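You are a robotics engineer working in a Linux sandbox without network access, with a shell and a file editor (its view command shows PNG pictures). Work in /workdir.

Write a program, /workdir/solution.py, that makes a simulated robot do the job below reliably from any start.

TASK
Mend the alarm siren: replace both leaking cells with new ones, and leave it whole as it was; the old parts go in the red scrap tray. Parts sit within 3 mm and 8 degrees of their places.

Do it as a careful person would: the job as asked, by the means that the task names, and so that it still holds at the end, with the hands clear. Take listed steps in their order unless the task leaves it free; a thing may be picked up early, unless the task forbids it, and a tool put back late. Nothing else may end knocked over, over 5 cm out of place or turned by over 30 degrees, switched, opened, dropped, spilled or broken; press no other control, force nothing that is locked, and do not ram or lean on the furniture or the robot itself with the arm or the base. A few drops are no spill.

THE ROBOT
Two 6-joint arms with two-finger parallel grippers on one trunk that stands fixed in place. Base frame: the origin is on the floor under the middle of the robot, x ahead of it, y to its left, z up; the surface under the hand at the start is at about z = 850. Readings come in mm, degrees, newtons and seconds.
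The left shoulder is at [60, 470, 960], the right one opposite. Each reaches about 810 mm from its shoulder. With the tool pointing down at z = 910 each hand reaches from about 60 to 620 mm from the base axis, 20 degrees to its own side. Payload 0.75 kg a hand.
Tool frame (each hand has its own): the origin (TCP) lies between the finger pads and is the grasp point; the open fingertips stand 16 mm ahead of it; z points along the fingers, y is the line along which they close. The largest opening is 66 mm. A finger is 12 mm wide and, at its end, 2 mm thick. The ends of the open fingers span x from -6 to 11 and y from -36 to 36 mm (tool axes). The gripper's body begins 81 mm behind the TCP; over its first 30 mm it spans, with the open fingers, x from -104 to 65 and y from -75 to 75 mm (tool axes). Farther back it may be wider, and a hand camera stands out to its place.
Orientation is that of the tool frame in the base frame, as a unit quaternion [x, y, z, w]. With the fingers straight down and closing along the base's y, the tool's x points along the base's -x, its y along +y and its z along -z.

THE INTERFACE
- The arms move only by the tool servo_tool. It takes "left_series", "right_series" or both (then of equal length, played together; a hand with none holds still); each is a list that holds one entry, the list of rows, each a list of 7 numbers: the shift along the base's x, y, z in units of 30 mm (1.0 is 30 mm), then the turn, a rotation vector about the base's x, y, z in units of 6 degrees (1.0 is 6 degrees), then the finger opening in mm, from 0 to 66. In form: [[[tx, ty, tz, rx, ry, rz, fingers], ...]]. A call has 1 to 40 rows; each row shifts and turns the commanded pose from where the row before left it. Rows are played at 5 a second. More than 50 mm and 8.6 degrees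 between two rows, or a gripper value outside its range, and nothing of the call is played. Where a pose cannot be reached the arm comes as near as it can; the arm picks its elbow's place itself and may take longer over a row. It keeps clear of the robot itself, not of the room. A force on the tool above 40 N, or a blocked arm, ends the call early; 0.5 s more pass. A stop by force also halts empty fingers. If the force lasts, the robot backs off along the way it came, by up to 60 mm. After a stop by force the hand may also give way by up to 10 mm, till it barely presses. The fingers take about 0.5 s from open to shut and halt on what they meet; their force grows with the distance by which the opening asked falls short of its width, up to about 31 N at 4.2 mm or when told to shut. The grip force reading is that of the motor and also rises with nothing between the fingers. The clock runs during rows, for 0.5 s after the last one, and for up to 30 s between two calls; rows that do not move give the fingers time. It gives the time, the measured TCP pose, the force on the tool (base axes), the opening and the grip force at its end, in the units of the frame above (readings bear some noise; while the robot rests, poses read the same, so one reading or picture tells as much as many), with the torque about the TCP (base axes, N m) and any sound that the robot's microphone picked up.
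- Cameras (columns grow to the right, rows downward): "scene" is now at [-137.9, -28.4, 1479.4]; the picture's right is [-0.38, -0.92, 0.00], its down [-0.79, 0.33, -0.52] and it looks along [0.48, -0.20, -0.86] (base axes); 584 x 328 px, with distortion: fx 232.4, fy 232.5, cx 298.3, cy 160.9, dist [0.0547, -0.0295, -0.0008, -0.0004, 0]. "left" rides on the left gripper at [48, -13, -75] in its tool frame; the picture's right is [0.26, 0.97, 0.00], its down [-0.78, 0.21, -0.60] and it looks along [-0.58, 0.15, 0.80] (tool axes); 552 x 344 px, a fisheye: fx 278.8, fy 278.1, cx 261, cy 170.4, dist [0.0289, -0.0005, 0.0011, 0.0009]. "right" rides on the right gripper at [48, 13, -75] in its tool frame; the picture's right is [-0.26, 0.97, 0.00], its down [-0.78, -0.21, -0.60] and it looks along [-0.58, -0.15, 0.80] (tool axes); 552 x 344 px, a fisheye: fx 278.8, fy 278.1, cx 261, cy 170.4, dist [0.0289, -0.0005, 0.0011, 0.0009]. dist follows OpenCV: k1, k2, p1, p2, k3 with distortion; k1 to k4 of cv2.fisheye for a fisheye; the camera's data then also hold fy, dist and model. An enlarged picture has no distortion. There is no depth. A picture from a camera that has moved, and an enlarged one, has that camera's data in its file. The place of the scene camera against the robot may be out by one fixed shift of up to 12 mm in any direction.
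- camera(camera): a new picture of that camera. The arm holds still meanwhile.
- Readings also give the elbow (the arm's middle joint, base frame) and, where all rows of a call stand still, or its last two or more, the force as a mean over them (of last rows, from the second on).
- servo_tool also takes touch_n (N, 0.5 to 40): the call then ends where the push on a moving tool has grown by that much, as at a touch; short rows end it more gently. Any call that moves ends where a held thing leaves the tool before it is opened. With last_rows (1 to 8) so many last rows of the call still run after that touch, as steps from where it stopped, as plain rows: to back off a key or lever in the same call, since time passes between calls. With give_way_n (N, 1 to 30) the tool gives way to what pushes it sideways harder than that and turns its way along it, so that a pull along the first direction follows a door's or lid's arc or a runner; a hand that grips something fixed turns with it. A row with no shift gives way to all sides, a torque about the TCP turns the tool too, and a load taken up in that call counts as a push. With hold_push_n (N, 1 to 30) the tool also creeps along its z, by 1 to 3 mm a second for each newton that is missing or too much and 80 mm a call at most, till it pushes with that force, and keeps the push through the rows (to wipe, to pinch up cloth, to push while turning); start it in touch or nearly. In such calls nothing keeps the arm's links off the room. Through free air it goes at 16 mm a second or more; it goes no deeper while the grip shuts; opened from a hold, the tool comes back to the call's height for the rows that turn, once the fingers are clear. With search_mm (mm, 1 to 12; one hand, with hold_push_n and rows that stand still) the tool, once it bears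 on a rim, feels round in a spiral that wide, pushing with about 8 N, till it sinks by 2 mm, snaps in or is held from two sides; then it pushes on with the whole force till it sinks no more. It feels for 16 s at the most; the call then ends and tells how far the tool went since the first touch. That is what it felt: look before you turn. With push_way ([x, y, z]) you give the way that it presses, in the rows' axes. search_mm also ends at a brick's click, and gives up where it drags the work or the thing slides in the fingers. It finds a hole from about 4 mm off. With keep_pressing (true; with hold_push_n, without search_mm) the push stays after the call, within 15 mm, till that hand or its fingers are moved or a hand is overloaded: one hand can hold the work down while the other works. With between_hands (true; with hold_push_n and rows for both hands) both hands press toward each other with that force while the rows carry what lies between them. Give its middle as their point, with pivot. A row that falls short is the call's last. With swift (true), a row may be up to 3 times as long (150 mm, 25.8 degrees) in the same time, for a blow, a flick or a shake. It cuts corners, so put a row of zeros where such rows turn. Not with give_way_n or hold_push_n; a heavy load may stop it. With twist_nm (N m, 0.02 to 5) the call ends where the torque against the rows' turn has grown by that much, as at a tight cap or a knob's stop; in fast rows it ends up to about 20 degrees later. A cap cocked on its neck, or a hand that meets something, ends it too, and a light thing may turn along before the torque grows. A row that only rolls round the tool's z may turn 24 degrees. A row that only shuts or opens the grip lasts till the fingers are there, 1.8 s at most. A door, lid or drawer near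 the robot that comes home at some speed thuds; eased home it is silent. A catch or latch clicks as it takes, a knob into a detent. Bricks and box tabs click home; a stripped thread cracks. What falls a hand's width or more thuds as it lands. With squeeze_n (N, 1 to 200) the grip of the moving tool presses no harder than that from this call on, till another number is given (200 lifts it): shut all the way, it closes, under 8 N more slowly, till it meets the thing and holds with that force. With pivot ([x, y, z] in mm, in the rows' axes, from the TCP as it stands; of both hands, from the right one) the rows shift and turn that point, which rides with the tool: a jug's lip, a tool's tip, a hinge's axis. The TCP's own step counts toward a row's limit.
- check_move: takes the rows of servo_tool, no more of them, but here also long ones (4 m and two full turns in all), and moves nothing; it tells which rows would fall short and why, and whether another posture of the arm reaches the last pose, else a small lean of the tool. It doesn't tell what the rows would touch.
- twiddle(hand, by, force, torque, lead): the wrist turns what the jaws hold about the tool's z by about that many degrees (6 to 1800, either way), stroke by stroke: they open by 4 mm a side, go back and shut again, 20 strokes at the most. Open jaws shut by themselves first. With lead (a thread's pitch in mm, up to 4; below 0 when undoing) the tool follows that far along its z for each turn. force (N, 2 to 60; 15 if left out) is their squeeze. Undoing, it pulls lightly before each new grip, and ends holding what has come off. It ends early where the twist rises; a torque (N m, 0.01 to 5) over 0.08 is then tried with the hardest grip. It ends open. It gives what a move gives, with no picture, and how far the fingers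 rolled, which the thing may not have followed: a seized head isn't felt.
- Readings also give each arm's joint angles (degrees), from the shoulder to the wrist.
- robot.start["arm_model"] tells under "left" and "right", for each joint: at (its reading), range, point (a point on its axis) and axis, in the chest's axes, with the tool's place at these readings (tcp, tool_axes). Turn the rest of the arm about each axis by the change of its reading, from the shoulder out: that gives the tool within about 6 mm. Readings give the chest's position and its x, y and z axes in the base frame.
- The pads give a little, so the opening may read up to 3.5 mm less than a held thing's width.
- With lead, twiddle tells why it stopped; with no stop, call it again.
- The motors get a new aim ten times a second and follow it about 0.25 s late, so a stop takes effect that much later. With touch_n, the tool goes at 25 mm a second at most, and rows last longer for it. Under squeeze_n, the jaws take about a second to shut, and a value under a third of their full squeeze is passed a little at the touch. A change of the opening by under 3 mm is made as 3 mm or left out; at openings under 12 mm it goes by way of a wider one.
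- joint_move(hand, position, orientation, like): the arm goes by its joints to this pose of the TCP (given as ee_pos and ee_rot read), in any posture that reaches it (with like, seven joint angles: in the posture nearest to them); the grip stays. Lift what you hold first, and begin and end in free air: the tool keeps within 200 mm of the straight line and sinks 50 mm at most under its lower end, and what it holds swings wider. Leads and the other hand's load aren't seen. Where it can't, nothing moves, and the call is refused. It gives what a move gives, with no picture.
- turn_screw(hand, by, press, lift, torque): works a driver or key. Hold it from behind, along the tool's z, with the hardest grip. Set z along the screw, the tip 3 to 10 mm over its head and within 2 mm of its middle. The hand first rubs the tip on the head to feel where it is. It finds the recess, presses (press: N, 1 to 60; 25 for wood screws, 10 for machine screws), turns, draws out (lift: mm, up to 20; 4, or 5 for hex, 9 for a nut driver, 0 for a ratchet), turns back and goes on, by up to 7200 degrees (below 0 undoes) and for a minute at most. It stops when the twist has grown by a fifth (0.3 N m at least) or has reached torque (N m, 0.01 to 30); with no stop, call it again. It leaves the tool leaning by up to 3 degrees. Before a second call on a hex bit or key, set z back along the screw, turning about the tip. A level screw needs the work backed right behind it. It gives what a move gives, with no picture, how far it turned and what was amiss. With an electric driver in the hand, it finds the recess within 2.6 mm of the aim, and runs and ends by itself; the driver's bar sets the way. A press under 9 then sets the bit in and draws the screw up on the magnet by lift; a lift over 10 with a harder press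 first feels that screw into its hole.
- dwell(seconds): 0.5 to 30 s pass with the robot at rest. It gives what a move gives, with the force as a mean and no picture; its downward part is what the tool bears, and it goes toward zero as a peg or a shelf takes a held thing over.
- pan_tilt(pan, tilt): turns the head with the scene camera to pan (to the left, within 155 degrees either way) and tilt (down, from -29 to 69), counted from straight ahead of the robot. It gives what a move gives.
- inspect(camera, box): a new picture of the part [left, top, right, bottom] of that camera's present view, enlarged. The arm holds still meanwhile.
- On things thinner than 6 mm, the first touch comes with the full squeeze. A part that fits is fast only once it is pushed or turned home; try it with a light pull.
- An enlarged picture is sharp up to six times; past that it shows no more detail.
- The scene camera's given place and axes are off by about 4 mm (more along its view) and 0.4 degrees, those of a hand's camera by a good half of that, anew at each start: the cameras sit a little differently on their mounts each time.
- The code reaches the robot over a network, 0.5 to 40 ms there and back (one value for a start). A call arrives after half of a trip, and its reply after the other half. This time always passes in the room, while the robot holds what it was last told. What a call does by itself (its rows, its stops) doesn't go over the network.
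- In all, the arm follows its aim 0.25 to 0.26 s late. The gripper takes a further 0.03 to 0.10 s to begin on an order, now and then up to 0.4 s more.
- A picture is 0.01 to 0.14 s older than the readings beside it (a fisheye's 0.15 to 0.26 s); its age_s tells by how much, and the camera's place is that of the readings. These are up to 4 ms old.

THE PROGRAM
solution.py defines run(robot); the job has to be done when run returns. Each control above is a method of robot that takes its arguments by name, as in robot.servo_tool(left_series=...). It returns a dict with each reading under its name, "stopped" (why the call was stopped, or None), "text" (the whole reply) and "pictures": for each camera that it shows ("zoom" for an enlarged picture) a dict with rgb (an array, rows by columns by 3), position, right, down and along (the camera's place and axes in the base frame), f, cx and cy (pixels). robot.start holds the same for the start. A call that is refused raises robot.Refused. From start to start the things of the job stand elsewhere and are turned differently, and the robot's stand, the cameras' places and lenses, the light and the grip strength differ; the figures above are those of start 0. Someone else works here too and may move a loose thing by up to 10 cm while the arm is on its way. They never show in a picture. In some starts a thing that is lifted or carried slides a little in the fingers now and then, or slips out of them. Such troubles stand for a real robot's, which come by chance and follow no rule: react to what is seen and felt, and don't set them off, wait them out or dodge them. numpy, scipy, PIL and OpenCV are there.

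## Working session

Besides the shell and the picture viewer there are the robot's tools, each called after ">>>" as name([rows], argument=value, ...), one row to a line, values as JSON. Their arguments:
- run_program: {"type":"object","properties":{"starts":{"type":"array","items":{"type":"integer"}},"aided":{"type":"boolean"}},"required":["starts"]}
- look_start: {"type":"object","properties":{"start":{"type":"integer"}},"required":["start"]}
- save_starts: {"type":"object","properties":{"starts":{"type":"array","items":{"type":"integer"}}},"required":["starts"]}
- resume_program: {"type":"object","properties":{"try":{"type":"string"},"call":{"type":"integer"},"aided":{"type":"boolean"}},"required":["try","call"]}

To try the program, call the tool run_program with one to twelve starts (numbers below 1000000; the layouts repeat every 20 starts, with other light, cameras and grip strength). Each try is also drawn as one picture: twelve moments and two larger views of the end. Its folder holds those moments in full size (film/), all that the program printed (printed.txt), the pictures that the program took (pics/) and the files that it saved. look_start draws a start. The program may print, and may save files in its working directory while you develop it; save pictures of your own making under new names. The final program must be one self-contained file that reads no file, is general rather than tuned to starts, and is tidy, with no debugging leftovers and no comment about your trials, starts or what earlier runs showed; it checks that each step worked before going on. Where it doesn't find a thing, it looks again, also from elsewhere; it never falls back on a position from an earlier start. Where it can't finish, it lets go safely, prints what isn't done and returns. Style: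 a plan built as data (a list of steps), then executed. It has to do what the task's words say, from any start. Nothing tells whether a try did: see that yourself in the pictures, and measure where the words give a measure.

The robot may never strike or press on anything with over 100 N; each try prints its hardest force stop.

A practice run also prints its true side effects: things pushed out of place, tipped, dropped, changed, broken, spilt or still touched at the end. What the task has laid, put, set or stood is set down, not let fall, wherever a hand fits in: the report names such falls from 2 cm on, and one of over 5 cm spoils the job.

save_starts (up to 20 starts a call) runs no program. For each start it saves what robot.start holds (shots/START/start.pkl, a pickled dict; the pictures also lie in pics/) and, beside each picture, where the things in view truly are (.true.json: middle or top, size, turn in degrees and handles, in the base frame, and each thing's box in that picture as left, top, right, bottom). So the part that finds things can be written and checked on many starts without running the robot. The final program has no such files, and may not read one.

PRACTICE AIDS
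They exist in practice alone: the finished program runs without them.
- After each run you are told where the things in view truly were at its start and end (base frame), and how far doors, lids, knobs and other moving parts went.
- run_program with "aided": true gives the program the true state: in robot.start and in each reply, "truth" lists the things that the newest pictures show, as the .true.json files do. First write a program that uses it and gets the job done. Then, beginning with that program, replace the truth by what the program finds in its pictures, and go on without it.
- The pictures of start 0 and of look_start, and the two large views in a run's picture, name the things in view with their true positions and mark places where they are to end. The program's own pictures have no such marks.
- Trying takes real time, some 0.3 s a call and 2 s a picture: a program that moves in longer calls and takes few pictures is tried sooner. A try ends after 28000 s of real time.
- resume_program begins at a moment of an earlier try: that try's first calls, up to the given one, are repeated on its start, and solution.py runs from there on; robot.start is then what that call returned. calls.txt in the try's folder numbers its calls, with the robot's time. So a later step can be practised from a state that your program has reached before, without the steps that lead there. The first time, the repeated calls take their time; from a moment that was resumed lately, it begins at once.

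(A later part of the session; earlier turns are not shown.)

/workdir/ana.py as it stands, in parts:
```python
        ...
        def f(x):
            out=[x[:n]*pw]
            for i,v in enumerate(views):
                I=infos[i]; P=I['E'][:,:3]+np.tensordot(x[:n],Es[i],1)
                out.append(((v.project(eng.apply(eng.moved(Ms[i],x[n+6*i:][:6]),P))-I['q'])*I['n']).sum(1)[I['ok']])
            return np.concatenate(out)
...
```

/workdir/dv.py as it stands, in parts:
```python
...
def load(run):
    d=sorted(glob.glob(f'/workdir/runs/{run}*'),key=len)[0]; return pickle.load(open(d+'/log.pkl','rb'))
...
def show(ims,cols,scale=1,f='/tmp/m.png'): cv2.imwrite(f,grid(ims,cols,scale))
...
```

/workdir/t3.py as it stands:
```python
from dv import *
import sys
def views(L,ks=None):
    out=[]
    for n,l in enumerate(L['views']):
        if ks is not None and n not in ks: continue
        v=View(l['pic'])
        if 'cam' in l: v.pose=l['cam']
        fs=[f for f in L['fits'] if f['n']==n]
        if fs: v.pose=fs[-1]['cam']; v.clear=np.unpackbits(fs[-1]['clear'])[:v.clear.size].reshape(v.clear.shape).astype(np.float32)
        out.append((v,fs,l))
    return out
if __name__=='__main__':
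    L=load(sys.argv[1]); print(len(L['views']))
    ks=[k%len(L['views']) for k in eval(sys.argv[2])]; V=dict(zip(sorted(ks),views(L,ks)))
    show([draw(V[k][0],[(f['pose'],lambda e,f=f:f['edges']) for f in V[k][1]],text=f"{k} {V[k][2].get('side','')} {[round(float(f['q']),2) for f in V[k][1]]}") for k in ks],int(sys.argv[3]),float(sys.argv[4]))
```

>>> run_program(starts=[9,29,21,25,33,38,46,52,67,74])

```text
start 9: the program ran to its end; ended at 366 s after 309 calls; force stops 0; side effects: none; picture: runs/017_start9/film.png
truly, at the start (base frame, mm): new green cell middle [392.0, -265.0, 870.0], turned -90.0 degrees; new green cell middle [448.0, -265.0, 870.0], turned -90.0 degrees; siren cover middle [417.0, -130.0, 887.0], turned -90.0 degrees; red scrap tray top [437.0, 55.0, 862.0], turned -90.0 degrees; red scrap tray middle [437.0, 55.0, 869.0], turned -90.0 degrees; alarm siren base middle [417.0, -127.0, 870.0], turned -90.0 degrees; narrow blue kit board middle [425.0, -140.0, 858.0], turned -90.0 degrees; pliers middle [613.0, -209.0, 858.0], turned -70.0 degrees; preheater dial middle [611.0, -56.0, 874.0], turned to 0.0 degrees (shut 0.0, open 240.0); preheater power key middle [620.0, -100.0, 876.0], slid to -0.0 (shut 0.0, open 2.0); iron cord middle [675.0, -404.0, 856.0]; siren leaflet middle [447.0, -710.0, 983.0], turned -91.0 degrees
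truly, at the end (base frame, mm): new green cell middle [406.0, -150.0, 875.0], turned -91.0 degrees; new green cell middle [434.0, -149.0, 875.0], turned -91.0 degrees; siren cover middle [420.0, -132.0, 887.0], turned -91.0 degrees; leaking cell middle [456.0, 55.0, 869.0], turned -89.0 degrees; leaking cell middle [413.0, 55.0, 869.0], turned -90.0 degrees; red scrap tray top [439.0, 55.0, 862.0], turned -90.0 degrees; red scrap tray middle [439.0, 55.0, 869.0], turned -90.0 degrees; narrow blue kit board middle [425.0, -140.0, 858.0], turned -90.0 degrees; alarm siren base middle [420.0, -129.0, 870.0], turned -91.0 degrees; pliers middle [613.0, -209.0, 858.0], turned -70.0 degrees; preheater dial middle [611.0, -56.0, 874.0], turned to 0.0 degrees (shut 0.0, open 240.0); iron cord middle [675.0, -404.0, 856.0]; preheater power key middle [620.0, -100.0, 876.0], slid to -0.0 (shut 0.0, open 2.0); board preheater middle [700.0, -10.0, 875.0], turned -90.0 degrees; preheater plug middle [790.0, 197.0, 901.0], turned -90.0 degrees; preheater cord middle [767.0, 131.0, 872.0]
truly, parts that move: preheater dial turns from 0 (shut) to 240 (open) degrees: 0 at the start, 0 to 0 on the way, 0 at the end; preheater power key slides from 0 (shut) to 2 (open) mm: -0 at the start, -0 to -0 on the way, -0 at the end
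366 The siren is mended and the leaking cells are in the tray.

start 29: the program ran to its end; ended at 129 s after 92 calls; force stops 0; side effects: none; picture: runs/017_start29/film.png
truly, at the start (base frame, mm): new green cell middle [392.0, -265.0, 870.0], turned -90.0 degrees; new green cell middle [448.0, -265.0, 870.0], turned -90.0 degrees; siren cover middle [417.0, -130.0, 887.0], turned -90.0 degrees; red scrap tray top [437.0, 55.0, 862.0], turned -90.0 degrees; red scrap tray middle [437.0, 55.0, 869.0], turned -90.0 degrees; alarm siren base middle [417.0, -127.0, 870.0], turned -90.0 degrees; narrow blue kit board middle [425.0, -140.0, 858.0], turned -90.0 degrees; pliers middle [613.0, -209.0, 858.0], turned -70.0 degrees; preheater dial middle [611.0, -56.0, 874.0], turned to 0.0 degrees (shut 0.0, open 240.0); iron cord middle [675.0, -404.0, 856.0]; siren leaflet middle [447.0, -710.0, 983.0], turned -91.0 degrees; flux brush middle [698.0, -502.0, 854.0], turned 2.0 degrees
truly, at the end (base frame, mm): new green cell middle [392.0, -265.0, 870.0], turned -90.0 degrees; new green cell middle [448.0, -265.0, 870.0], turned -90.0 degrees; siren cover middle [469.0, -126.0, 886.0], turned -90.0 degrees; leaking cell middle [411.0, -146.0, 875.0], turned -89.0 degrees; leaking cell middle [439.0, -146.0, 875.0], turned -89.0 degrees; red scrap tray top [437.0, 55.0, 862.0], turned -90.0 degrees; red scrap tray middle [437.0, 55.0, 869.0], turned -90.0 degrees; narrow blue kit board middle [425.0, -140.0, 858.0], turned -90.0 degrees; alarm siren base middle [424.0, -125.0, 870.0], turned -89.0 degrees; pliers middle [613.0, -209.0, 858.0], turned -70.0 degrees; preheater dial middle [611.0, -56.0, 874.0], turned to 0.0 degrees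 (shut 0.0, open 240.0); iron cord middle [675.0, -404.0, 856.0]; preheater power key middle [620.0, -100.0, 876.0], slid to -0.0 (shut 0.0, open 2.0); board preheater middle [700.0, -10.0, 875.0], turned -90.0 degrees; preheater plug middle [790.0, 197.0, 901.0], turned -90.0 degrees; preheater cord middle [767.0, 131.0, 872.0]
truly, parts that move: preheater dial turns from 0 (shut) to 240 (open) degrees: 0 at the start, 0 to 0 on the way, 0 at the end; preheater power key slides from 0 (shut) to 2 (open) mm: -0 at the start, -0 to -0 on the way, -0 at the end
60 Trouble: the right arm was stopped: stopped in row 4 (right hand): the held thing left the tool; the commanded pose is now the measured one
87 Trouble: cannot find the cover
108 Trouble: cannot find the cover
129 Trouble: cannot find the cover

start 21: the program ran to its end; ended at 366 s after 303 calls; force stops 0; side effects: none; picture: runs/017_start21/film.png
truly, at the start (base frame, mm): new green cell middle [342.0, -115.0, 870.0], turned -90.0 degrees; new green cell middle [398.0, -115.0, 870.0], turned -90.0 degrees; siren cover middle [367.0, 20.0, 887.0], turned -90.0 degrees; red scrap tray top [387.0, 205.0, 862.0], turned -90.0 degrees; alarm siren base middle [367.0, 23.0, 870.0], turned -90.0 degrees; red scrap tray middle [387.0, 205.0, 869.0], turned -90.0 degrees; narrow blue kit board middle [375.0, 10.0, 858.0], turned -90.0 degrees; preheater dial middle [561.0, 94.0, 874.0], turned to 0.0 degrees (shut 0.0, open 240.0); preheater power key middle [570.0, 50.0, 876.0], slid to -0.0 (shut 0.0, open 2.0); pliers middle [563.0, -59.0, 858.0], turned -70.0 degrees; board preheater middle [650.0, 140.0, 875.0], turned -90.0 degrees; iron cord middle [626.0, -254.0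, 856.0]
truly, at the end (base frame, mm): new green cell middle [360.0, 2.0, 875.0], turned -90.0 degrees; siren cover middle [374.0, 20.0, 887.0], turned -90.0 degrees; leaking cell middle [358.0, 205.0, 869.0], turned -89.0 degrees; leaking cell middle [412.0, 205.0, 869.0], turned -89.0 degrees; red scrap tray top [385.0, 205.0, 862.0], turned -90.0 degrees; red scrap tray middle [385.0, 205.0, 869.0], turned -90.0 degrees; narrow blue kit board middle [375.0, 10.0, 858.0], turned -90.0 degrees; alarm siren base middle [374.0, 23.0, 870.0], turned -90.0 degrees; pliers middle [563.0, -59.0, 858.0], turned -70.0 degrees; preheater dial middle [561.0, 94.0, 874.0], turned to 0.0 degrees (shut 0.0, open 240.0); iron cord middle [626.0, -254.0, 856.0]; preheater power key middle [570.0, 50.0, 876.0], slid to -0.0 (shut 0.0, open 2.0); board preheater middle [650.0, 140.0, 875.0], turned -90.0 degrees; preheater plug middle [740.0, 347.0, 901.0], turned -90.0 degrees; preheater cord middle [717.0, 281.0, 872.0]; flux brush middle [648.0, -352.0, 854.0], turned 2.0 degrees
truly, parts that move: preheater dial turns from 0 (shut) to 240 (open) degrees: 0 at the start, 0 to 0 on the way, 0 at the end; preheater power key slides from 0 (shut) to 2 (open) mm: -0 at the start, -0 to -0 on the way, -0 at the end
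366 The siren is mended and the leaking cells are in the tray.

start 25: the program ran to its end; ended at 344 s after 287 calls; force stops 0; side effects: none; picture: runs/017_start25/film.png
truly, at the start (base frame, mm): new green cell middle [292.0, -215.0, 870.0], turned -90.0 degrees; new green cell middle [348.0, -215.0, 870.0], turned -90.0 degrees; siren cover middle [317.0, -80.0, 887.0], turned -90.0 degrees; red scrap tray top [337.0, 105.0, 862.0], turned -90.0 degrees; red scrap tray middle [337.0, 105.0, 869.0], turned -90.0 degrees; alarm siren base middle [317.0, -77.0, 870.0], turned -90.0 degrees; narrow blue kit board middle [325.0, -90.0, 858.0], turned -90.0 degrees; preheater dial middle [511.0, -6.0, 874.0], turned to 0.0 degrees (shut 0.0, open 240.0); preheater power key middle [520.0, -50.0, 876.0], slid to -0.0 (shut 0.0, open 2.0); pliers middle [513.0, -159.0, 858.0], turned -70.0 degrees; iron cord middle [575.0, -354.0, 856.0]; board preheater middle [600.0, 40.0, 875.0], turned -90.0 degrees; flux brush middle [598.0, -452.0, 854.0], turned 2.0 degrees; lacquer brush middle [598.0, -472.0, 854.0], turned 2.0 degrees; soldering iron middle [701.0, -265.0, 891.0], turned -90.0 degrees; siren leaflet middle [346.0, -709.0, 983.0], turned -96.0 degrees
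truly, at the end (base frame, mm): new green cell middle [304.0, -99.0, 876.0], turned -90.0 degrees; new green cell middle [332.0, -99.0, 876.0], turned -90.0 degrees; siren cover middle [318.0, -81.0, 887.0], turned -90.0 degrees; leaking cell middle [361.0, 104.0, 869.0], turned -90.0 degrees; leaking cell middle [311.0, 104.0, 869.0], turned -91.0 degrees; red scrap tray top [338.0, 105.0, 862.0], turned -90.0 degrees; red scrap tray middle [338.0, 105.0, 869.0], turned -90.0 degrees; narrow blue kit board middle [325.0, -90.0, 858.0], turned -90.0 degrees; alarm siren base middle [318.0, -78.0, 870.0], turned -90.0 degrees; pliers middle [513.0, -159.0, 858.0], turned -70.0 degrees; preheater dial middle [511.0, -6.0, 874.0], turned to 0.0 degrees (shut 0.0, open 240.0); iron cord middle [575.0, -354.0, 856.0]; preheater power key middle [520.0, -50.0, 876.0], slid to -0.0 (shut 0.0, open 2.0); board preheater middle [600.0, 40.0, 875.0], turned -90.0 degrees; preheater plug middle [690.0, 247.0, 901.0], turned -90.0 degrees; preheater cord middle [667.0, 181.0, 872.0]
truly, parts that move: preheater dial turns from 0 (shut) to 240 (open) degrees: 0 at the start, 0 to 0 on the way, 0 at the end; preheater power key slides from 0 (shut) to 2 (open) mm: -0 at the start, -0 to -0 on the way, -0 at the end
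344 The siren is mended and the leaking cells are in the tray.

start 33: the program ran to its end; ended at 378 s after 307 calls; force stops 0; side effects: none; picture: runs/017_start33/film.png
truly, at the start (base frame, mm): new green cell middle [292.0, -65.0, 870.0], turned -90.0 degrees; new green cell middle [348.0, -65.0, 870.0], turned -90.0 degrees; siren cover middle [317.0, 70.0, 887.0], turned -90.0 degrees; red scrap tray top [337.0, 255.0, 862.0], turned -90.0 degrees; red scrap tray middle [337.0, 255.0, 869.0], turned -90.0 degrees; narrow blue kit board middle [325.0, 60.0, 858.0], turned -90.0 degrees; alarm siren base middle [317.0, 73.0, 870.0], turned -90.0 degrees; preheater dial middle [511.0, 144.0, 874.0], turned to 0.0 degrees (shut 0.0, open 240.0); pliers middle [513.0, -8.0, 858.0], turned -70.0 degrees; board preheater middle [600.0, 190.0, 875.0], turned -90.0 degrees; preheater cord middle [667.0, 331.0, 872.0]; preheater plug middle [690.0, 397.0, 901.0], turned -90.0 degrees; iron cord middle [576.0, -204.0, 856.0]; soldering iron middle [701.0, -115.0, 891.0], turned -90.0 degrees; glass dish middle [670.0, -5.0, 857.0], turned -90.0 degrees
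truly, at the end (base frame, mm): new green cell middle [308.0, 52.0, 875.0], turned -92.0 degrees; new green cell middle [336.0, 51.0, 875.0], turned -92.0 degrees; siren cover middle [323.0, 69.0, 887.0], turned -92.0 degrees; leaking cell middle [365.0, 255.0, 869.0], turned -89.0 degrees; leaking cell middle [312.0, 255.0, 869.0], turned -90.0 degrees; red scrap tray top [337.0, 255.0, 862.0], turned -90.0 degrees; red scrap tray middle [337.0, 255.0, 869.0], turned -90.0 degrees; narrow blue kit board middle [325.0, 60.0, 858.0], turned -90.0 degrees; alarm siren base middle [323.0, 72.0, 870.0], turned -92.0 degrees; pliers middle [513.0, -8.0, 858.0], turned -70.0 degrees; preheater dial middle [511.0, 144.0, 874.0], turned to 0.0 degrees (shut 0.0, open 240.0); iron cord middle [576.0, -204.0, 856.0]; preheater power key middle [520.0, 100.0, 876.0], slid to -0.0 (shut 0.0, open 2.0); board preheater middle [600.0, 190.0, 875.0], turned -90.0 degrees; preheater plug middle [690.0, 397.0, 901.0], turned -90.0 degrees; preheater cord middle [667.0, 331.0, 872.0]
truly, parts that move: preheater dial turns from 0 (shut) to 240 (open) degrees: 0 at the start, 0 to 0 on the way, 0 at the end; preheater power key slides from 0 (shut) to 2 (open) mm: -0 at the start, -0 to -0 on the way, -0 at the end
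378 The siren is mended and the leaking cells are in the tray.

start 38: the program ran to its end; ended at 370 s after 299 calls; force stops 0; side effects: none; picture: runs/017_start38/film.png
truly, at the start (base frame, mm): new green cell middle [342.0, -215.0, 870.0], turned -90.0 degrees; new green cell middle [398.0, -215.0, 870.0], turned -90.0 degrees; siren cover middle [367.0, -80.0, 887.0], turned -90.0 degrees; red scrap tray top [387.0, 105.0, 862.0], turned -90.0 degrees; red scrap tray middle [387.0, 105.0, 869.0], turned -90.0 degrees; alarm siren base middle [367.0, -77.0, 870.0], turned -90.0 degrees; narrow blue kit board middle [375.0, -90.0, 858.0], turned -90.0 degrees; preheater dial middle [561.0, -6.0, 874.0], turned to 0.0 degrees (shut 0.0, open 240.0); pliers middle [563.0, -159.0, 858.0], turned -70.0 degrees; preheater power key middle [570.0, -50.0, 876.0], slid to -0.0 (shut 0.0, open 2.0); siren leaflet middle [411.0, -578.0, 983.0], turned -91.0 degrees; iron cord middle [625.0, -354.0, 856.0]; board preheater middle [650.0, 40.0, 875.0], turned -90.0 degrees
truly, at the end (base frame, mm): new green cell middle [356.0, -98.0, 875.0], turned -90.0 degrees; new green cell middle [384.0, -98.0, 875.0], turned -90.0 degrees; siren cover middle [370.0, -80.0, 887.0], turned -90.0 degrees; leaking cell middle [413.0, 104.0, 869.0], turned -89.0 degrees; leaking cell middle [362.0, 105.0, 869.0], turned -90.0 degrees; red scrap tray top [387.0, 105.0, 862.0], turned -90.0 degrees; red scrap tray middle [387.0, 105.0, 869.0], turned -90.0 degrees; narrow blue kit board middle [375.0, -90.0, 858.0], turned -90.0 degrees; alarm siren base middle [370.0, -77.0, 870.0], turned -90.0 degrees; pliers middle [563.0, -159.0, 858.0],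 turned -70.0 degrees; preheater dial middle [561.0, -6.0, 874.0], turned to 0.0 degrees (shut 0.0, open 240.0); siren leaflet middle [411.0, -584.0, 983.0], turned -91.0 degrees; iron cord middle [625.0, -354.0, 856.0]; preheater power key middle [570.0, -50.0, 876.0], slid to -0.0 (shut 0.0, open 2.0); board preheater middle [650.0, 40.0, 875.0], turned -90.0 degrees; preheater plug middle [740.0, 247.0, 901.0], turned -90.0 degrees
truly, parts that move: preheater dial turns from 0 (shut) to 240 (open) degrees: 0 at the start, 0 to 0 on the way, 0 at the end; preheater power key slides from 0 (shut) to 2 (open) mm: -0 at the start, -0 to -0 on the way, -0 at the end
370 The siren is mended and the leaking cells are in the tray.

start 46: the program ran to its end; ended at 361 s after 296 calls; force stops 0; side effects: none; picture: runs/017_start46/film.png
truly, at the start (base frame, mm): new green cell middle [292.0, -165.0, 870.0], turned -90.0 degrees; new green cell middle [348.0, -165.0, 870.0], turned -90.0 degrees; siren cover middle [317.0, -30.0, 887.0], turned -90.0 degrees; red scrap tray top [337.0, 155.0, 862.0], turned -90.0 degrees; red scrap tray middle [337.0, 155.0, 869.0], turned -90.0 degrees; alarm siren base middle [317.0, -27.0, 870.0], turned -90.0 degrees; narrow blue kit board middle [325.0, -40.0, 858.0], turned -90.0 degrees; pliers middle [513.0, -108.0, 858.0], turned -70.0 degrees; preheater dial middle [511.0, 44.0, 874.0], turned to 0.0 degrees (shut 0.0, open 240.0); preheater power key middle [520.0, 0.0, 876.0], slid to -0.0 (shut 0.0, open 2.0); board preheater middle [600.0, 90.0, 875.0], turned -90.0 degrees; iron cord middle [576.0, -304.0, 856.0]; siren leaflet middle [350.0, -532.0, 983.0], turned -93.0 degrees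; soldering iron middle [701.0, -215.0, 891.0], turned -90.0 degrees; glass dish middle [670.0, -105.0, 857.0], turned -90.0 degrees; flux brush middle [598.0, -402.0, 854.0], turned 2.0 degrees
truly, at the end (base frame, mm): new green cell middle [303.0, -49.0, 875.0], turned -91.0 degrees; new green cell middle [331.0, -49.0, 876.0], turned -91.0 degrees; siren cover middle [317.0, -31.0, 887.0], turned -91.0 degrees; leaking cell middle [363.0, 155.0, 869.0], turned -89.0 degrees; leaking cell middle [313.0, 151.0, 869.0], turned -90.0 degrees; red scrap tray top [338.0, 155.0, 862.0], turned -90.0 degrees; red scrap tray middle [338.0, 155.0, 869.0], turned -90.0 degrees; narrow blue kit board middle [325.0, -40.0, 858.0], turned -90.0 degrees; alarm siren base middle [317.0, -28.0, 870.0], turned -91.0 degrees; pliers middle [513.0, -108.0, 858.0], turned -70.0 degrees; siren leaflet middle [350.0, -533.0, 983.0], turned -93.0 degrees; preheater dial middle [511.0, 44.0, 874.0], turned to 0.0 degrees (shut 0.0, open 240.0); iron cord middle [576.0, -304.0, 856.0]; preheater power key middle [520.0, 0.0, 876.0], slid to -0.0 (shut 0.0, open 2.0); board preheater middle [600.0, 90.0, 875.0], turned -90.0 degrees; preheater plug middle [690.0, 297.0, 901.0], turned -90.0 degrees
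truly, parts that move: preheater dial turns from 0 (shut) to 240 (open) degrees: 0 at the start, 0 to 0 on the way, 0 at the end; preheater power key slides from 0 (shut) to 2 (open) mm: -0 at the start, -0 to -0 on the way, -0 at the end
361 The siren is mended and the leaking cells are in the tray.

start 52: the program ran to its end; ended at 337 s after 274 calls; force stops 0; side effects: none; picture: runs/017_start52/film.png
truly, at the start (base frame, mm): new green cell middle [292.0, -215.0, 870.0], turned -90.0 degrees; new green cell middle [348.0, -215.0, 870.0], turned -90.0 degrees; siren cover middle [317.0, -80.0, 887.0], turned -90.0 degrees; red scrap tray top [337.0, 105.0, 862.0], turned -90.0 degrees; alarm siren base middle [317.0, -77.0, 870.0], turned -90.0 degrees; red scrap tray middle [337.0, 105.0, 869.0], turned -90.0 degrees; narrow blue kit board middle [325.0, -90.0, 858.0], turned -90.0 degrees; preheater dial middle [511.0, -6.0, 874.0], turned to 0.0 degrees (shut 0.0, open 240.0); preheater power key middle [520.0, -50.0, 876.0], slid to -0.0 (shut 0.0, open 2.0); pliers middle [513.0, -159.0, 858.0], turned -70.0 degrees; board preheater middle [600.0, 40.0, 875.0], turned -90.0 degrees; iron cord middle [575.0, -354.0, 856.0]; siren leaflet middle [336.0, -614.0, 983.0], turned -93.0 degrees; flux brush middle [598.0, -452.0, 854.0], turned 2.0 degrees; soldering iron middle [701.0, -265.0, 891.0], turned -90.0 degrees
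truly, at the end (base frame, mm): new green cell middle [306.0, -98.0, 876.0], turned -91.0 degrees; new green cell middle [334.0, -98.0, 876.0], turned -91.0 degrees; siren cover middle [321.0, -80.0, 887.0], turned -91.0 degrees; leaking cell middle [362.0, 106.0, 869.0], turned -89.0 degrees; leaking cell middle [313.0, 104.0, 869.0], turned -90.0 degrees; red scrap tray top [336.0, 105.0, 862.0], turned -90.0 degrees; red scrap tray middle [336.0, 105.0, 869.0], turned -90.0 degrees; narrow blue kit board middle [325.0, -90.0, 858.0], turned -90.0 degrees; alarm siren base middle [321.0, -77.0, 870.0], turned -91.0 degrees; pliers middle [513.0, -159.0, 858.0], turned -70.0 degrees; preheater dial middle [511.0, -6.0, 874.0], turned to 0.0 degrees (shut 0.0, open 240.0); iron cord middle [575.0, -354.0, 856.0]; preheater power key middle [520.0, -50.0, 876.0], slid to -0.0 (shut 0.0, open 2.0); siren leaflet middle [336.0, -614.0, 983.0], turned -93.0 degrees; board preheater middle [600.0, 40.0, 875.0], turned -90.0 degrees; preheater plug middle [690.0, 247.0, 901.0], turned -90.0 degrees
truly, parts that move: preheater dial turns from 0 (shut) to 240 (open) degrees: 0 at the start, 0 to 0 on the way, 0 at the end; preheater power key slides from 0 (shut) to 2 (open) mm: -0 at the start, -0 to -0 on the way, -0 at the end
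337 The siren is mended and the leaking cells are in the tray.

start 67: the program ran to its end; ended at 360 s after 299 calls; force stops 0; side effects: none; picture: runs/017_start67/film.png
truly, at the start (base frame, mm): new green cell middle [292.0, -165.0, 870.0], turned -90.0 degrees; new green cell middle [348.0, -165.0, 870.0], turned -90.0 degrees; siren cover middle [317.0, -30.0, 887.0], turned -90.0 degrees; red scrap tray top [337.0, 155.0, 862.0], turned -90.0 degrees; red scrap tray middle [337.0, 155.0, 869.0], turned -90.0 degrees; alarm siren base middle [317.0, -27.0, 870.0], turned -90.0 degrees; narrow blue kit board middle [325.0, -40.0, 858.0], turned -90.0 degrees; preheater dial middle [511.0, 44.0, 874.0], turned to 0.0 degrees (shut 0.0, open 240.0); pliers middle [513.0, -109.0, 858.0], turned -70.0 degrees; preheater power key middle [520.0, 0.0, 876.0], slid to -0.0 (shut 0.0, open 2.0); board preheater middle [600.0, 90.0, 875.0], turned -90.0 degrees; iron cord middle [576.0, -304.0, 856.0]; soldering iron middle [701.0, -215.0, 891.0], turned -90.0 degrees; siren leaflet middle [339.0, -554.0, 983.0], turned -92.0 degrees; glass dish middle [670.0, -105.0, 857.0], turned -90.0 degrees; flux brush middle [598.0, -402.0, 854.0], turned 2.0 degrees
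truly, at the end (base frame, mm): new green cell middle [303.0, -48.0, 876.0], turned -90.0 degrees; new green cell middle [331.0, -48.0, 875.0], turned -90.0 degrees; siren cover middle [317.0, -31.0, 887.0], turned -90.0 degrees; leaking cell middle [360.0, 156.0, 869.0], turned -90.0 degrees; leaking cell middle [312.0, 155.0, 869.0], turned -90.0 degrees; red scrap tray top [337.0, 155.0, 862.0], turned -90.0 degrees; red scrap tray middle [337.0, 155.0, 869.0], turned -90.0 degrees; narrow blue kit board middle [325.0, -40.0, 858.0], turned -90.0 degrees; alarm siren base middle [317.0, -28.0, 870.0], turned -90.0 degrees; pliers middle [513.0, -109.0, 858.0], turned -70.0 degrees; preheater dial middle [511.0, 44.0, 874.0], turned to 0.0 degrees (shut 0.0, open 240.0); iron cord middle [576.0, -304.0, 856.0]; preheater power key middle [520.0, 0.0, 876.0], slid to -0.0 (shut 0.0, open 2.0); siren leaflet middle [339.0, -554.0, 983.0], turned -92.0 degrees; board preheater middle [600.0, 90.0, 875.0], turned -90.0 degrees; preheater plug middle [690.0, 297.0, 901.0], turned -90.0 degrees
truly, parts that move: preheater dial turns from 0 (shut) to 240 (open) degrees: 0 at the start, 0 to 0 on the way, 0 at the end; preheater power key slides from 0 (shut) to 2 (open) mm: -0 at the start, -0 to -0 on the way, -0 at the end
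360 The siren is mended and the leaking cells are in the tray.

start 74: the program ran to its end; ended at 376 s after 309 calls; force stops 0; side effects: none; picture: runs/017_start74/film.png
truly, at the start (base frame, mm): new green cell middle [292.0, -65.0, 870.0], turned -90.0 degrees; new green cell middle [348.0, -65.0, 870.0], turned -90.0 degrees; siren cover middle [317.0, 70.0, 887.0], turned -90.0 degrees; red scrap tray top [337.0, 255.0, 862.0], turned -90.0 degrees; red scrap tray middle [337.0, 255.0, 869.0], turned -90.0 degrees; alarm siren base middle [317.0, 73.0, 870.0], turned -90.0 degrees; narrow blue kit board middle [325.0, 60.0, 858.0], turned -90.0 degrees; preheater dial middle [511.0, 144.0, 874.0], turned to 0.0 degrees (shut 0.0, open 240.0); preheater power key middle [520.0, 100.0, 876.0], slid to -0.0 (shut 0.0, open 2.0); pliers middle [513.0, -8.0, 858.0], turned -70.0 degrees; board preheater middle [600.0, 190.0, 875.0], turned -90.0 degrees; iron cord middle [576.0, -204.0, 856.0]; siren leaflet middle [335.0, -500.0, 983.0], turned -86.0 degrees; flux brush middle [598.0, -302.0, 854.0], turned 2.0 degrees; soldering iron middle [701.0, -115.0, 891.0], turned -90.0 degrees
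truly, at the end (base frame, mm): new green cell middle [303.0, 51.0, 876.0], turned -90.0 degrees; new green cell middle [331.0, 52.0, 875.0], turned -90.0 degrees; siren cover middle [317.0, 69.0, 887.0], turned -90.0 degrees; leaking cell middle [361.0, 255.0, 869.0], turned -90.0 degrees; leaking cell middle [312.0, 254.0, 869.0], turned -90.0 degrees; red scrap tray top [337.0, 255.0, 862.0], turned -90.0 degrees; red scrap tray middle [337.0, 255.0, 869.0], turned -90.0 degrees; narrow blue kit board middle [325.0, 60.0, 858.0], turned -90.0 degrees; alarm siren base middle [317.0, 72.0, 870.0], turned -90.0 degrees; pliers middle [513.0, -8.0, 858.0], turned -70.0 degrees; preheater dial middle [511.0, 144.0, 874.0], turned to 0.0 degrees (shut 0.0, open 240.0); iron cord middle [576.0, -204.0, 856.0]; preheater power key middle [520.0, 100.0, 876.0], slid to -0.0 (shut 0.0, open 2.0); board preheater middle [600.0, 190.0, 875.0], turned -90.0 degrees; preheater plug middle [690.0, 397.0, 901.0], turned -90.0 degrees; preheater cord middle [667.0, 331.0, 872.0]
truly, parts that move: preheater dial turns from 0 (shut) to 240 (open) degrees: 0 at the start, 0 to 0 on the way, 0 at the end; preheater power key slides from 0 (shut) to 2 (open) mm: -0 at the start, -0 to -0 on the way, -0 at the end
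376 The siren is mended and the leaking cells are in the tray.
```

```bash
cd /workdir && grep -vE "mount|bench" runs/017_start29/dbg.txt | sed -n '/heard: pop/,/cannot find/p' | cut -c1-165 | head -24; python t3.py 017_start29 '[11,12,13,14,15,16]' 3 .75
```

```text
  48.5 v11     ! heard: pop
  48.5 v11      mv r tips [-14.8  -7.   18. ] miss [-0.5  0.2  2.3 -0.1  0.1  0.2] push 4 F [-1.3 -2.2 -4.4] gap 57.3
  50.0 v11      mv r tips [-15.3  -6.8  45. ] miss [-0.1 -0.5 -3.  -0.1 -0.2  0.4] push None F [ 0.8 -0.3 -3.9] gap 57.3
  51.2 v11      mv l tips [-87.   -7.2   9.2] miss [ 0.1  0.  -0.   0.   0.   0. ] push 0 F [-3.1  4.6  3.4] gap 27.6
  54.4 v11      mv l tips [-88.1  -7.2  66.1] miss [ 1.  -0.4 -0.7 -0.2  0.2 -0.7] push None F [-0.3  0.8 -2.9] gap 38.4
  57.0 v11      mv l tips [-320.    0.  200.] miss [ 2.2  1.3  6.3  0.7 -0.9 -0.7] push None F [ 5.4 -3.3  2. ] gap 38.4
  57.0 v12   sight cover () 1.0 [0.3, -0.0, -0.2, -0.1, -0.0, -0.0]
  58.1 v12      mv r tips [-15.4  -7.4  45.1] miss [-0.8 -0.  -0.9  0.1  0.1 -0. ] push None F [-0.1 -0.6 -3.6] gap 57.3
  60.1 v12      mv r tips [-15.5  30.4  44.7] miss [-2.4  1.2  9.   0.3  0.9  0.4] push None F [-5.  -2.7  0.8] gap 0.0
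  60.1 v12  ## Trouble: the right arm was stopped: stopped in row 4 (right hand): the held thing left the tool; the commanded pose is now the measured one
  61.3 v12      mv r tips [-18.2  31.6  53.8] miss [0. 0. 0. 0. 0. 0.] push 0 F [0.6 0.2 2.4] gap 0.0
  63.7 v12      mv r tips [-18.3  31.6  65.1] miss [-5.6 -0.7  6.   0.4  1.9  0.9] push None F [ 0.8  0.8 -2.4] gap 11.1
  66.2 v12      mv r tips [170.   0. 240.] miss [-0.2  2.9  6.4  1.1  1.4  0.2] push None F [ 0.1  0.9 -2. ] gap 11.1
  69.2 v13      mv l tips [-160.   -0.  130.] miss [ 2.1 -1.3 -8.7 -1.   1.  -0.3] push None F [-6.1  6.3 -2.7] gap 65.4
  71.5 v14      mv l tips [-320.   -0.  200.] miss [-0.4  0.6  2.   0.9 -0.6  0.6] push None F [ 5.2 -3.6  2.2] gap 65.4
  73.5 v14      mv r tips [130.   0. 130.] miss [-1.4 -1.8  1.1 -0.3  0.5 -0. ] push None F [ 0.2 -0.2  1.6] gap 66.0
  75.5 v15      mv r tips [170.  -0. 240.] miss [-3.7  2.3  0.9  0.5  0.4  0.6] push None F [-3.6 -0.3 -2.2] gap 66.0
  79.0 v15      mv l tips [ -50. -120.  130.] miss [ 1.7  1.3 -4.6 -0.2  0.4 -0.7] push None F [-4.5  9.  -3. ] gap 65.4
  82.0 v16      mv l tips [-320.   -0.  200.] miss [-1.5 -2.9  2.4  0.4 -0.4  0.9] push None F [ 1.8 -1.4 -0.8] gap 65.4
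  84.6 v16      mv r tips [  0.   0. 130.] miss [ 2.7 -1.  -1.8 -0.3 -0.5  0.3] push None F [-4.  -3.3 -1.4] gap 66.0
  87.0 v17      mv r tips [170.  -0. 240.] miss [-1.1  0.9  0.7  0.   0.6 -0.4] push None F [ 0.4  0.6 -2.3] gap 66.0
  87.0 v17  ## Trouble: cannot find the cover
28
```

View /tmp/m.png

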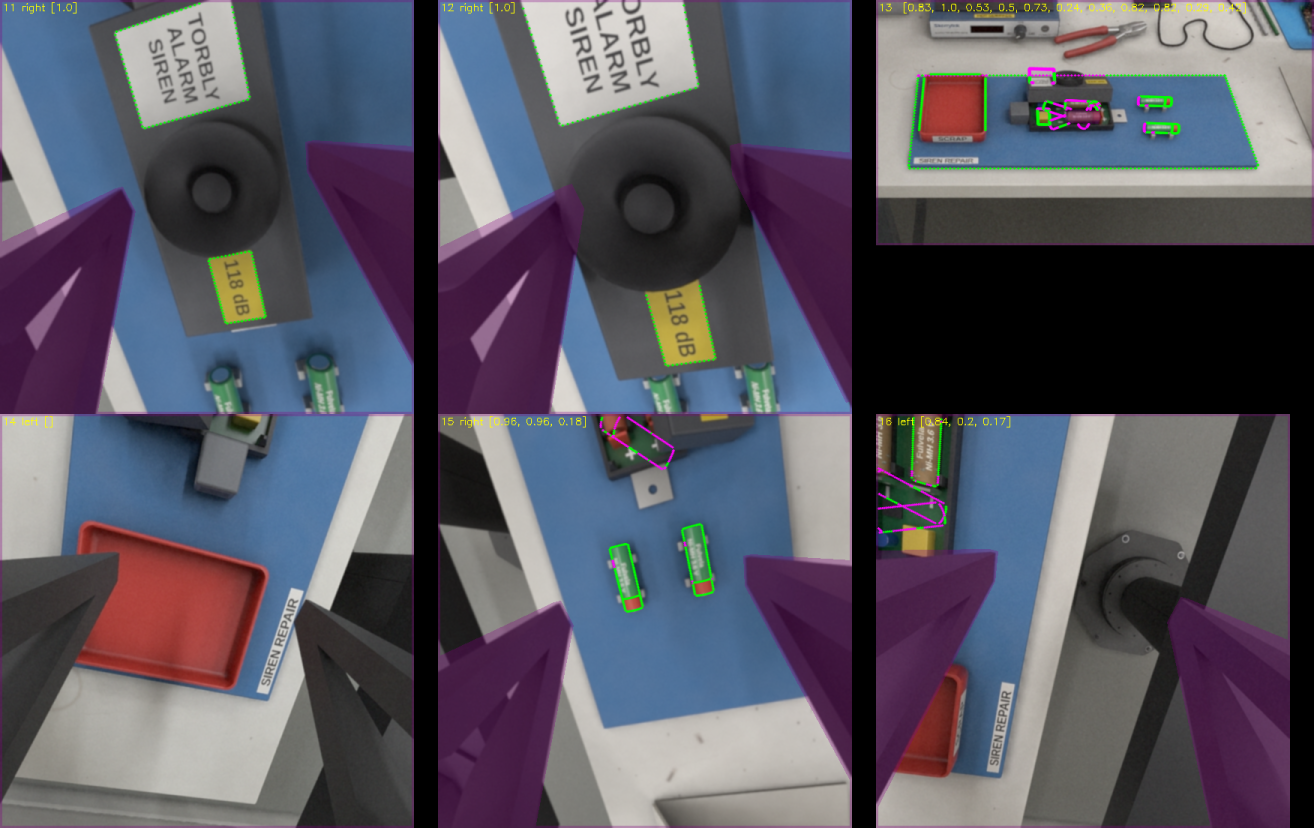

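```bash
cd /workdir && cat > u11.py <<'E'
from dv import *
L=load('017_start38'); hv=[n for n,l in enumerate(L['views']) if 'side' not in l and n>0]
ims=[]
for n in hv:
    im=L['views'][n]['pic']['rgb'][:,-130:,::-1].copy(); cv2.putText(im,f"{n} {L['views'][n]['t']:.0f}",(2,14),0,.5,(0,0,255),1); ims.append(im)
show(ims,12,1)
E
python u11.py; ls runs/017_start38/film | tr '\n' ' '; grep -E "mv r" runs/017_start38/dbg.txt | head -4 | cut -c1-150; python -c "
import cv2,glob,numpy as np
a=cv2.imread('/tmp/m.png'); f=sorted(glob.glob('/workdir/runs/017_start38/film/*'))
b=np.hstack([cv2.imread(x)[:328,:584] for x in f[:2]]); w=max(a.shape[1],b.shape[1])
p=lambda i:np.pad(i,((0,0),(0,w-i.shape[1]),(0,0)))
cv2.imwrite('/tmp/m.png',np.vstack([p(a),p(b)]))"
```

```text
00_0s.png 01_20s.png 02_38s.png 03_63s.png 04_89s.png 05_106s.png 06_136s.png 07_161s.png 08_202s.png 09_255s.png 10_299s.png 11_370s.png    5.1 v0       mv r tips [170.   0. 240.] miss [ 1.1  0.7 -0.8 -0.6 -1.2 -0.1] push None F [4.1 1.8 2.3] gap 66.0
  16.0 v3       mv r tips [130.  30. 160.] miss [ 1.9 -1.2 -3.5 -0.5 -1.  -0.3] push None F [ 0.4 -0.1  1.7] gap 66.0
  20.4 v5       mv r tips [170.  -0. 240.] miss [ 1.7  2.8  0.2  0.4  0.3 -0.3] push None F [-0.2 -0.1 -2. ] gap 40.0
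  38.1 v8       mv r tips [-21.3  -7.1  80.1] miss [-1.6 -5.5 -3.7 -0.3 -1.   0.1] push None F [-3.2 -3.9 -0.8] gap 66.0
```

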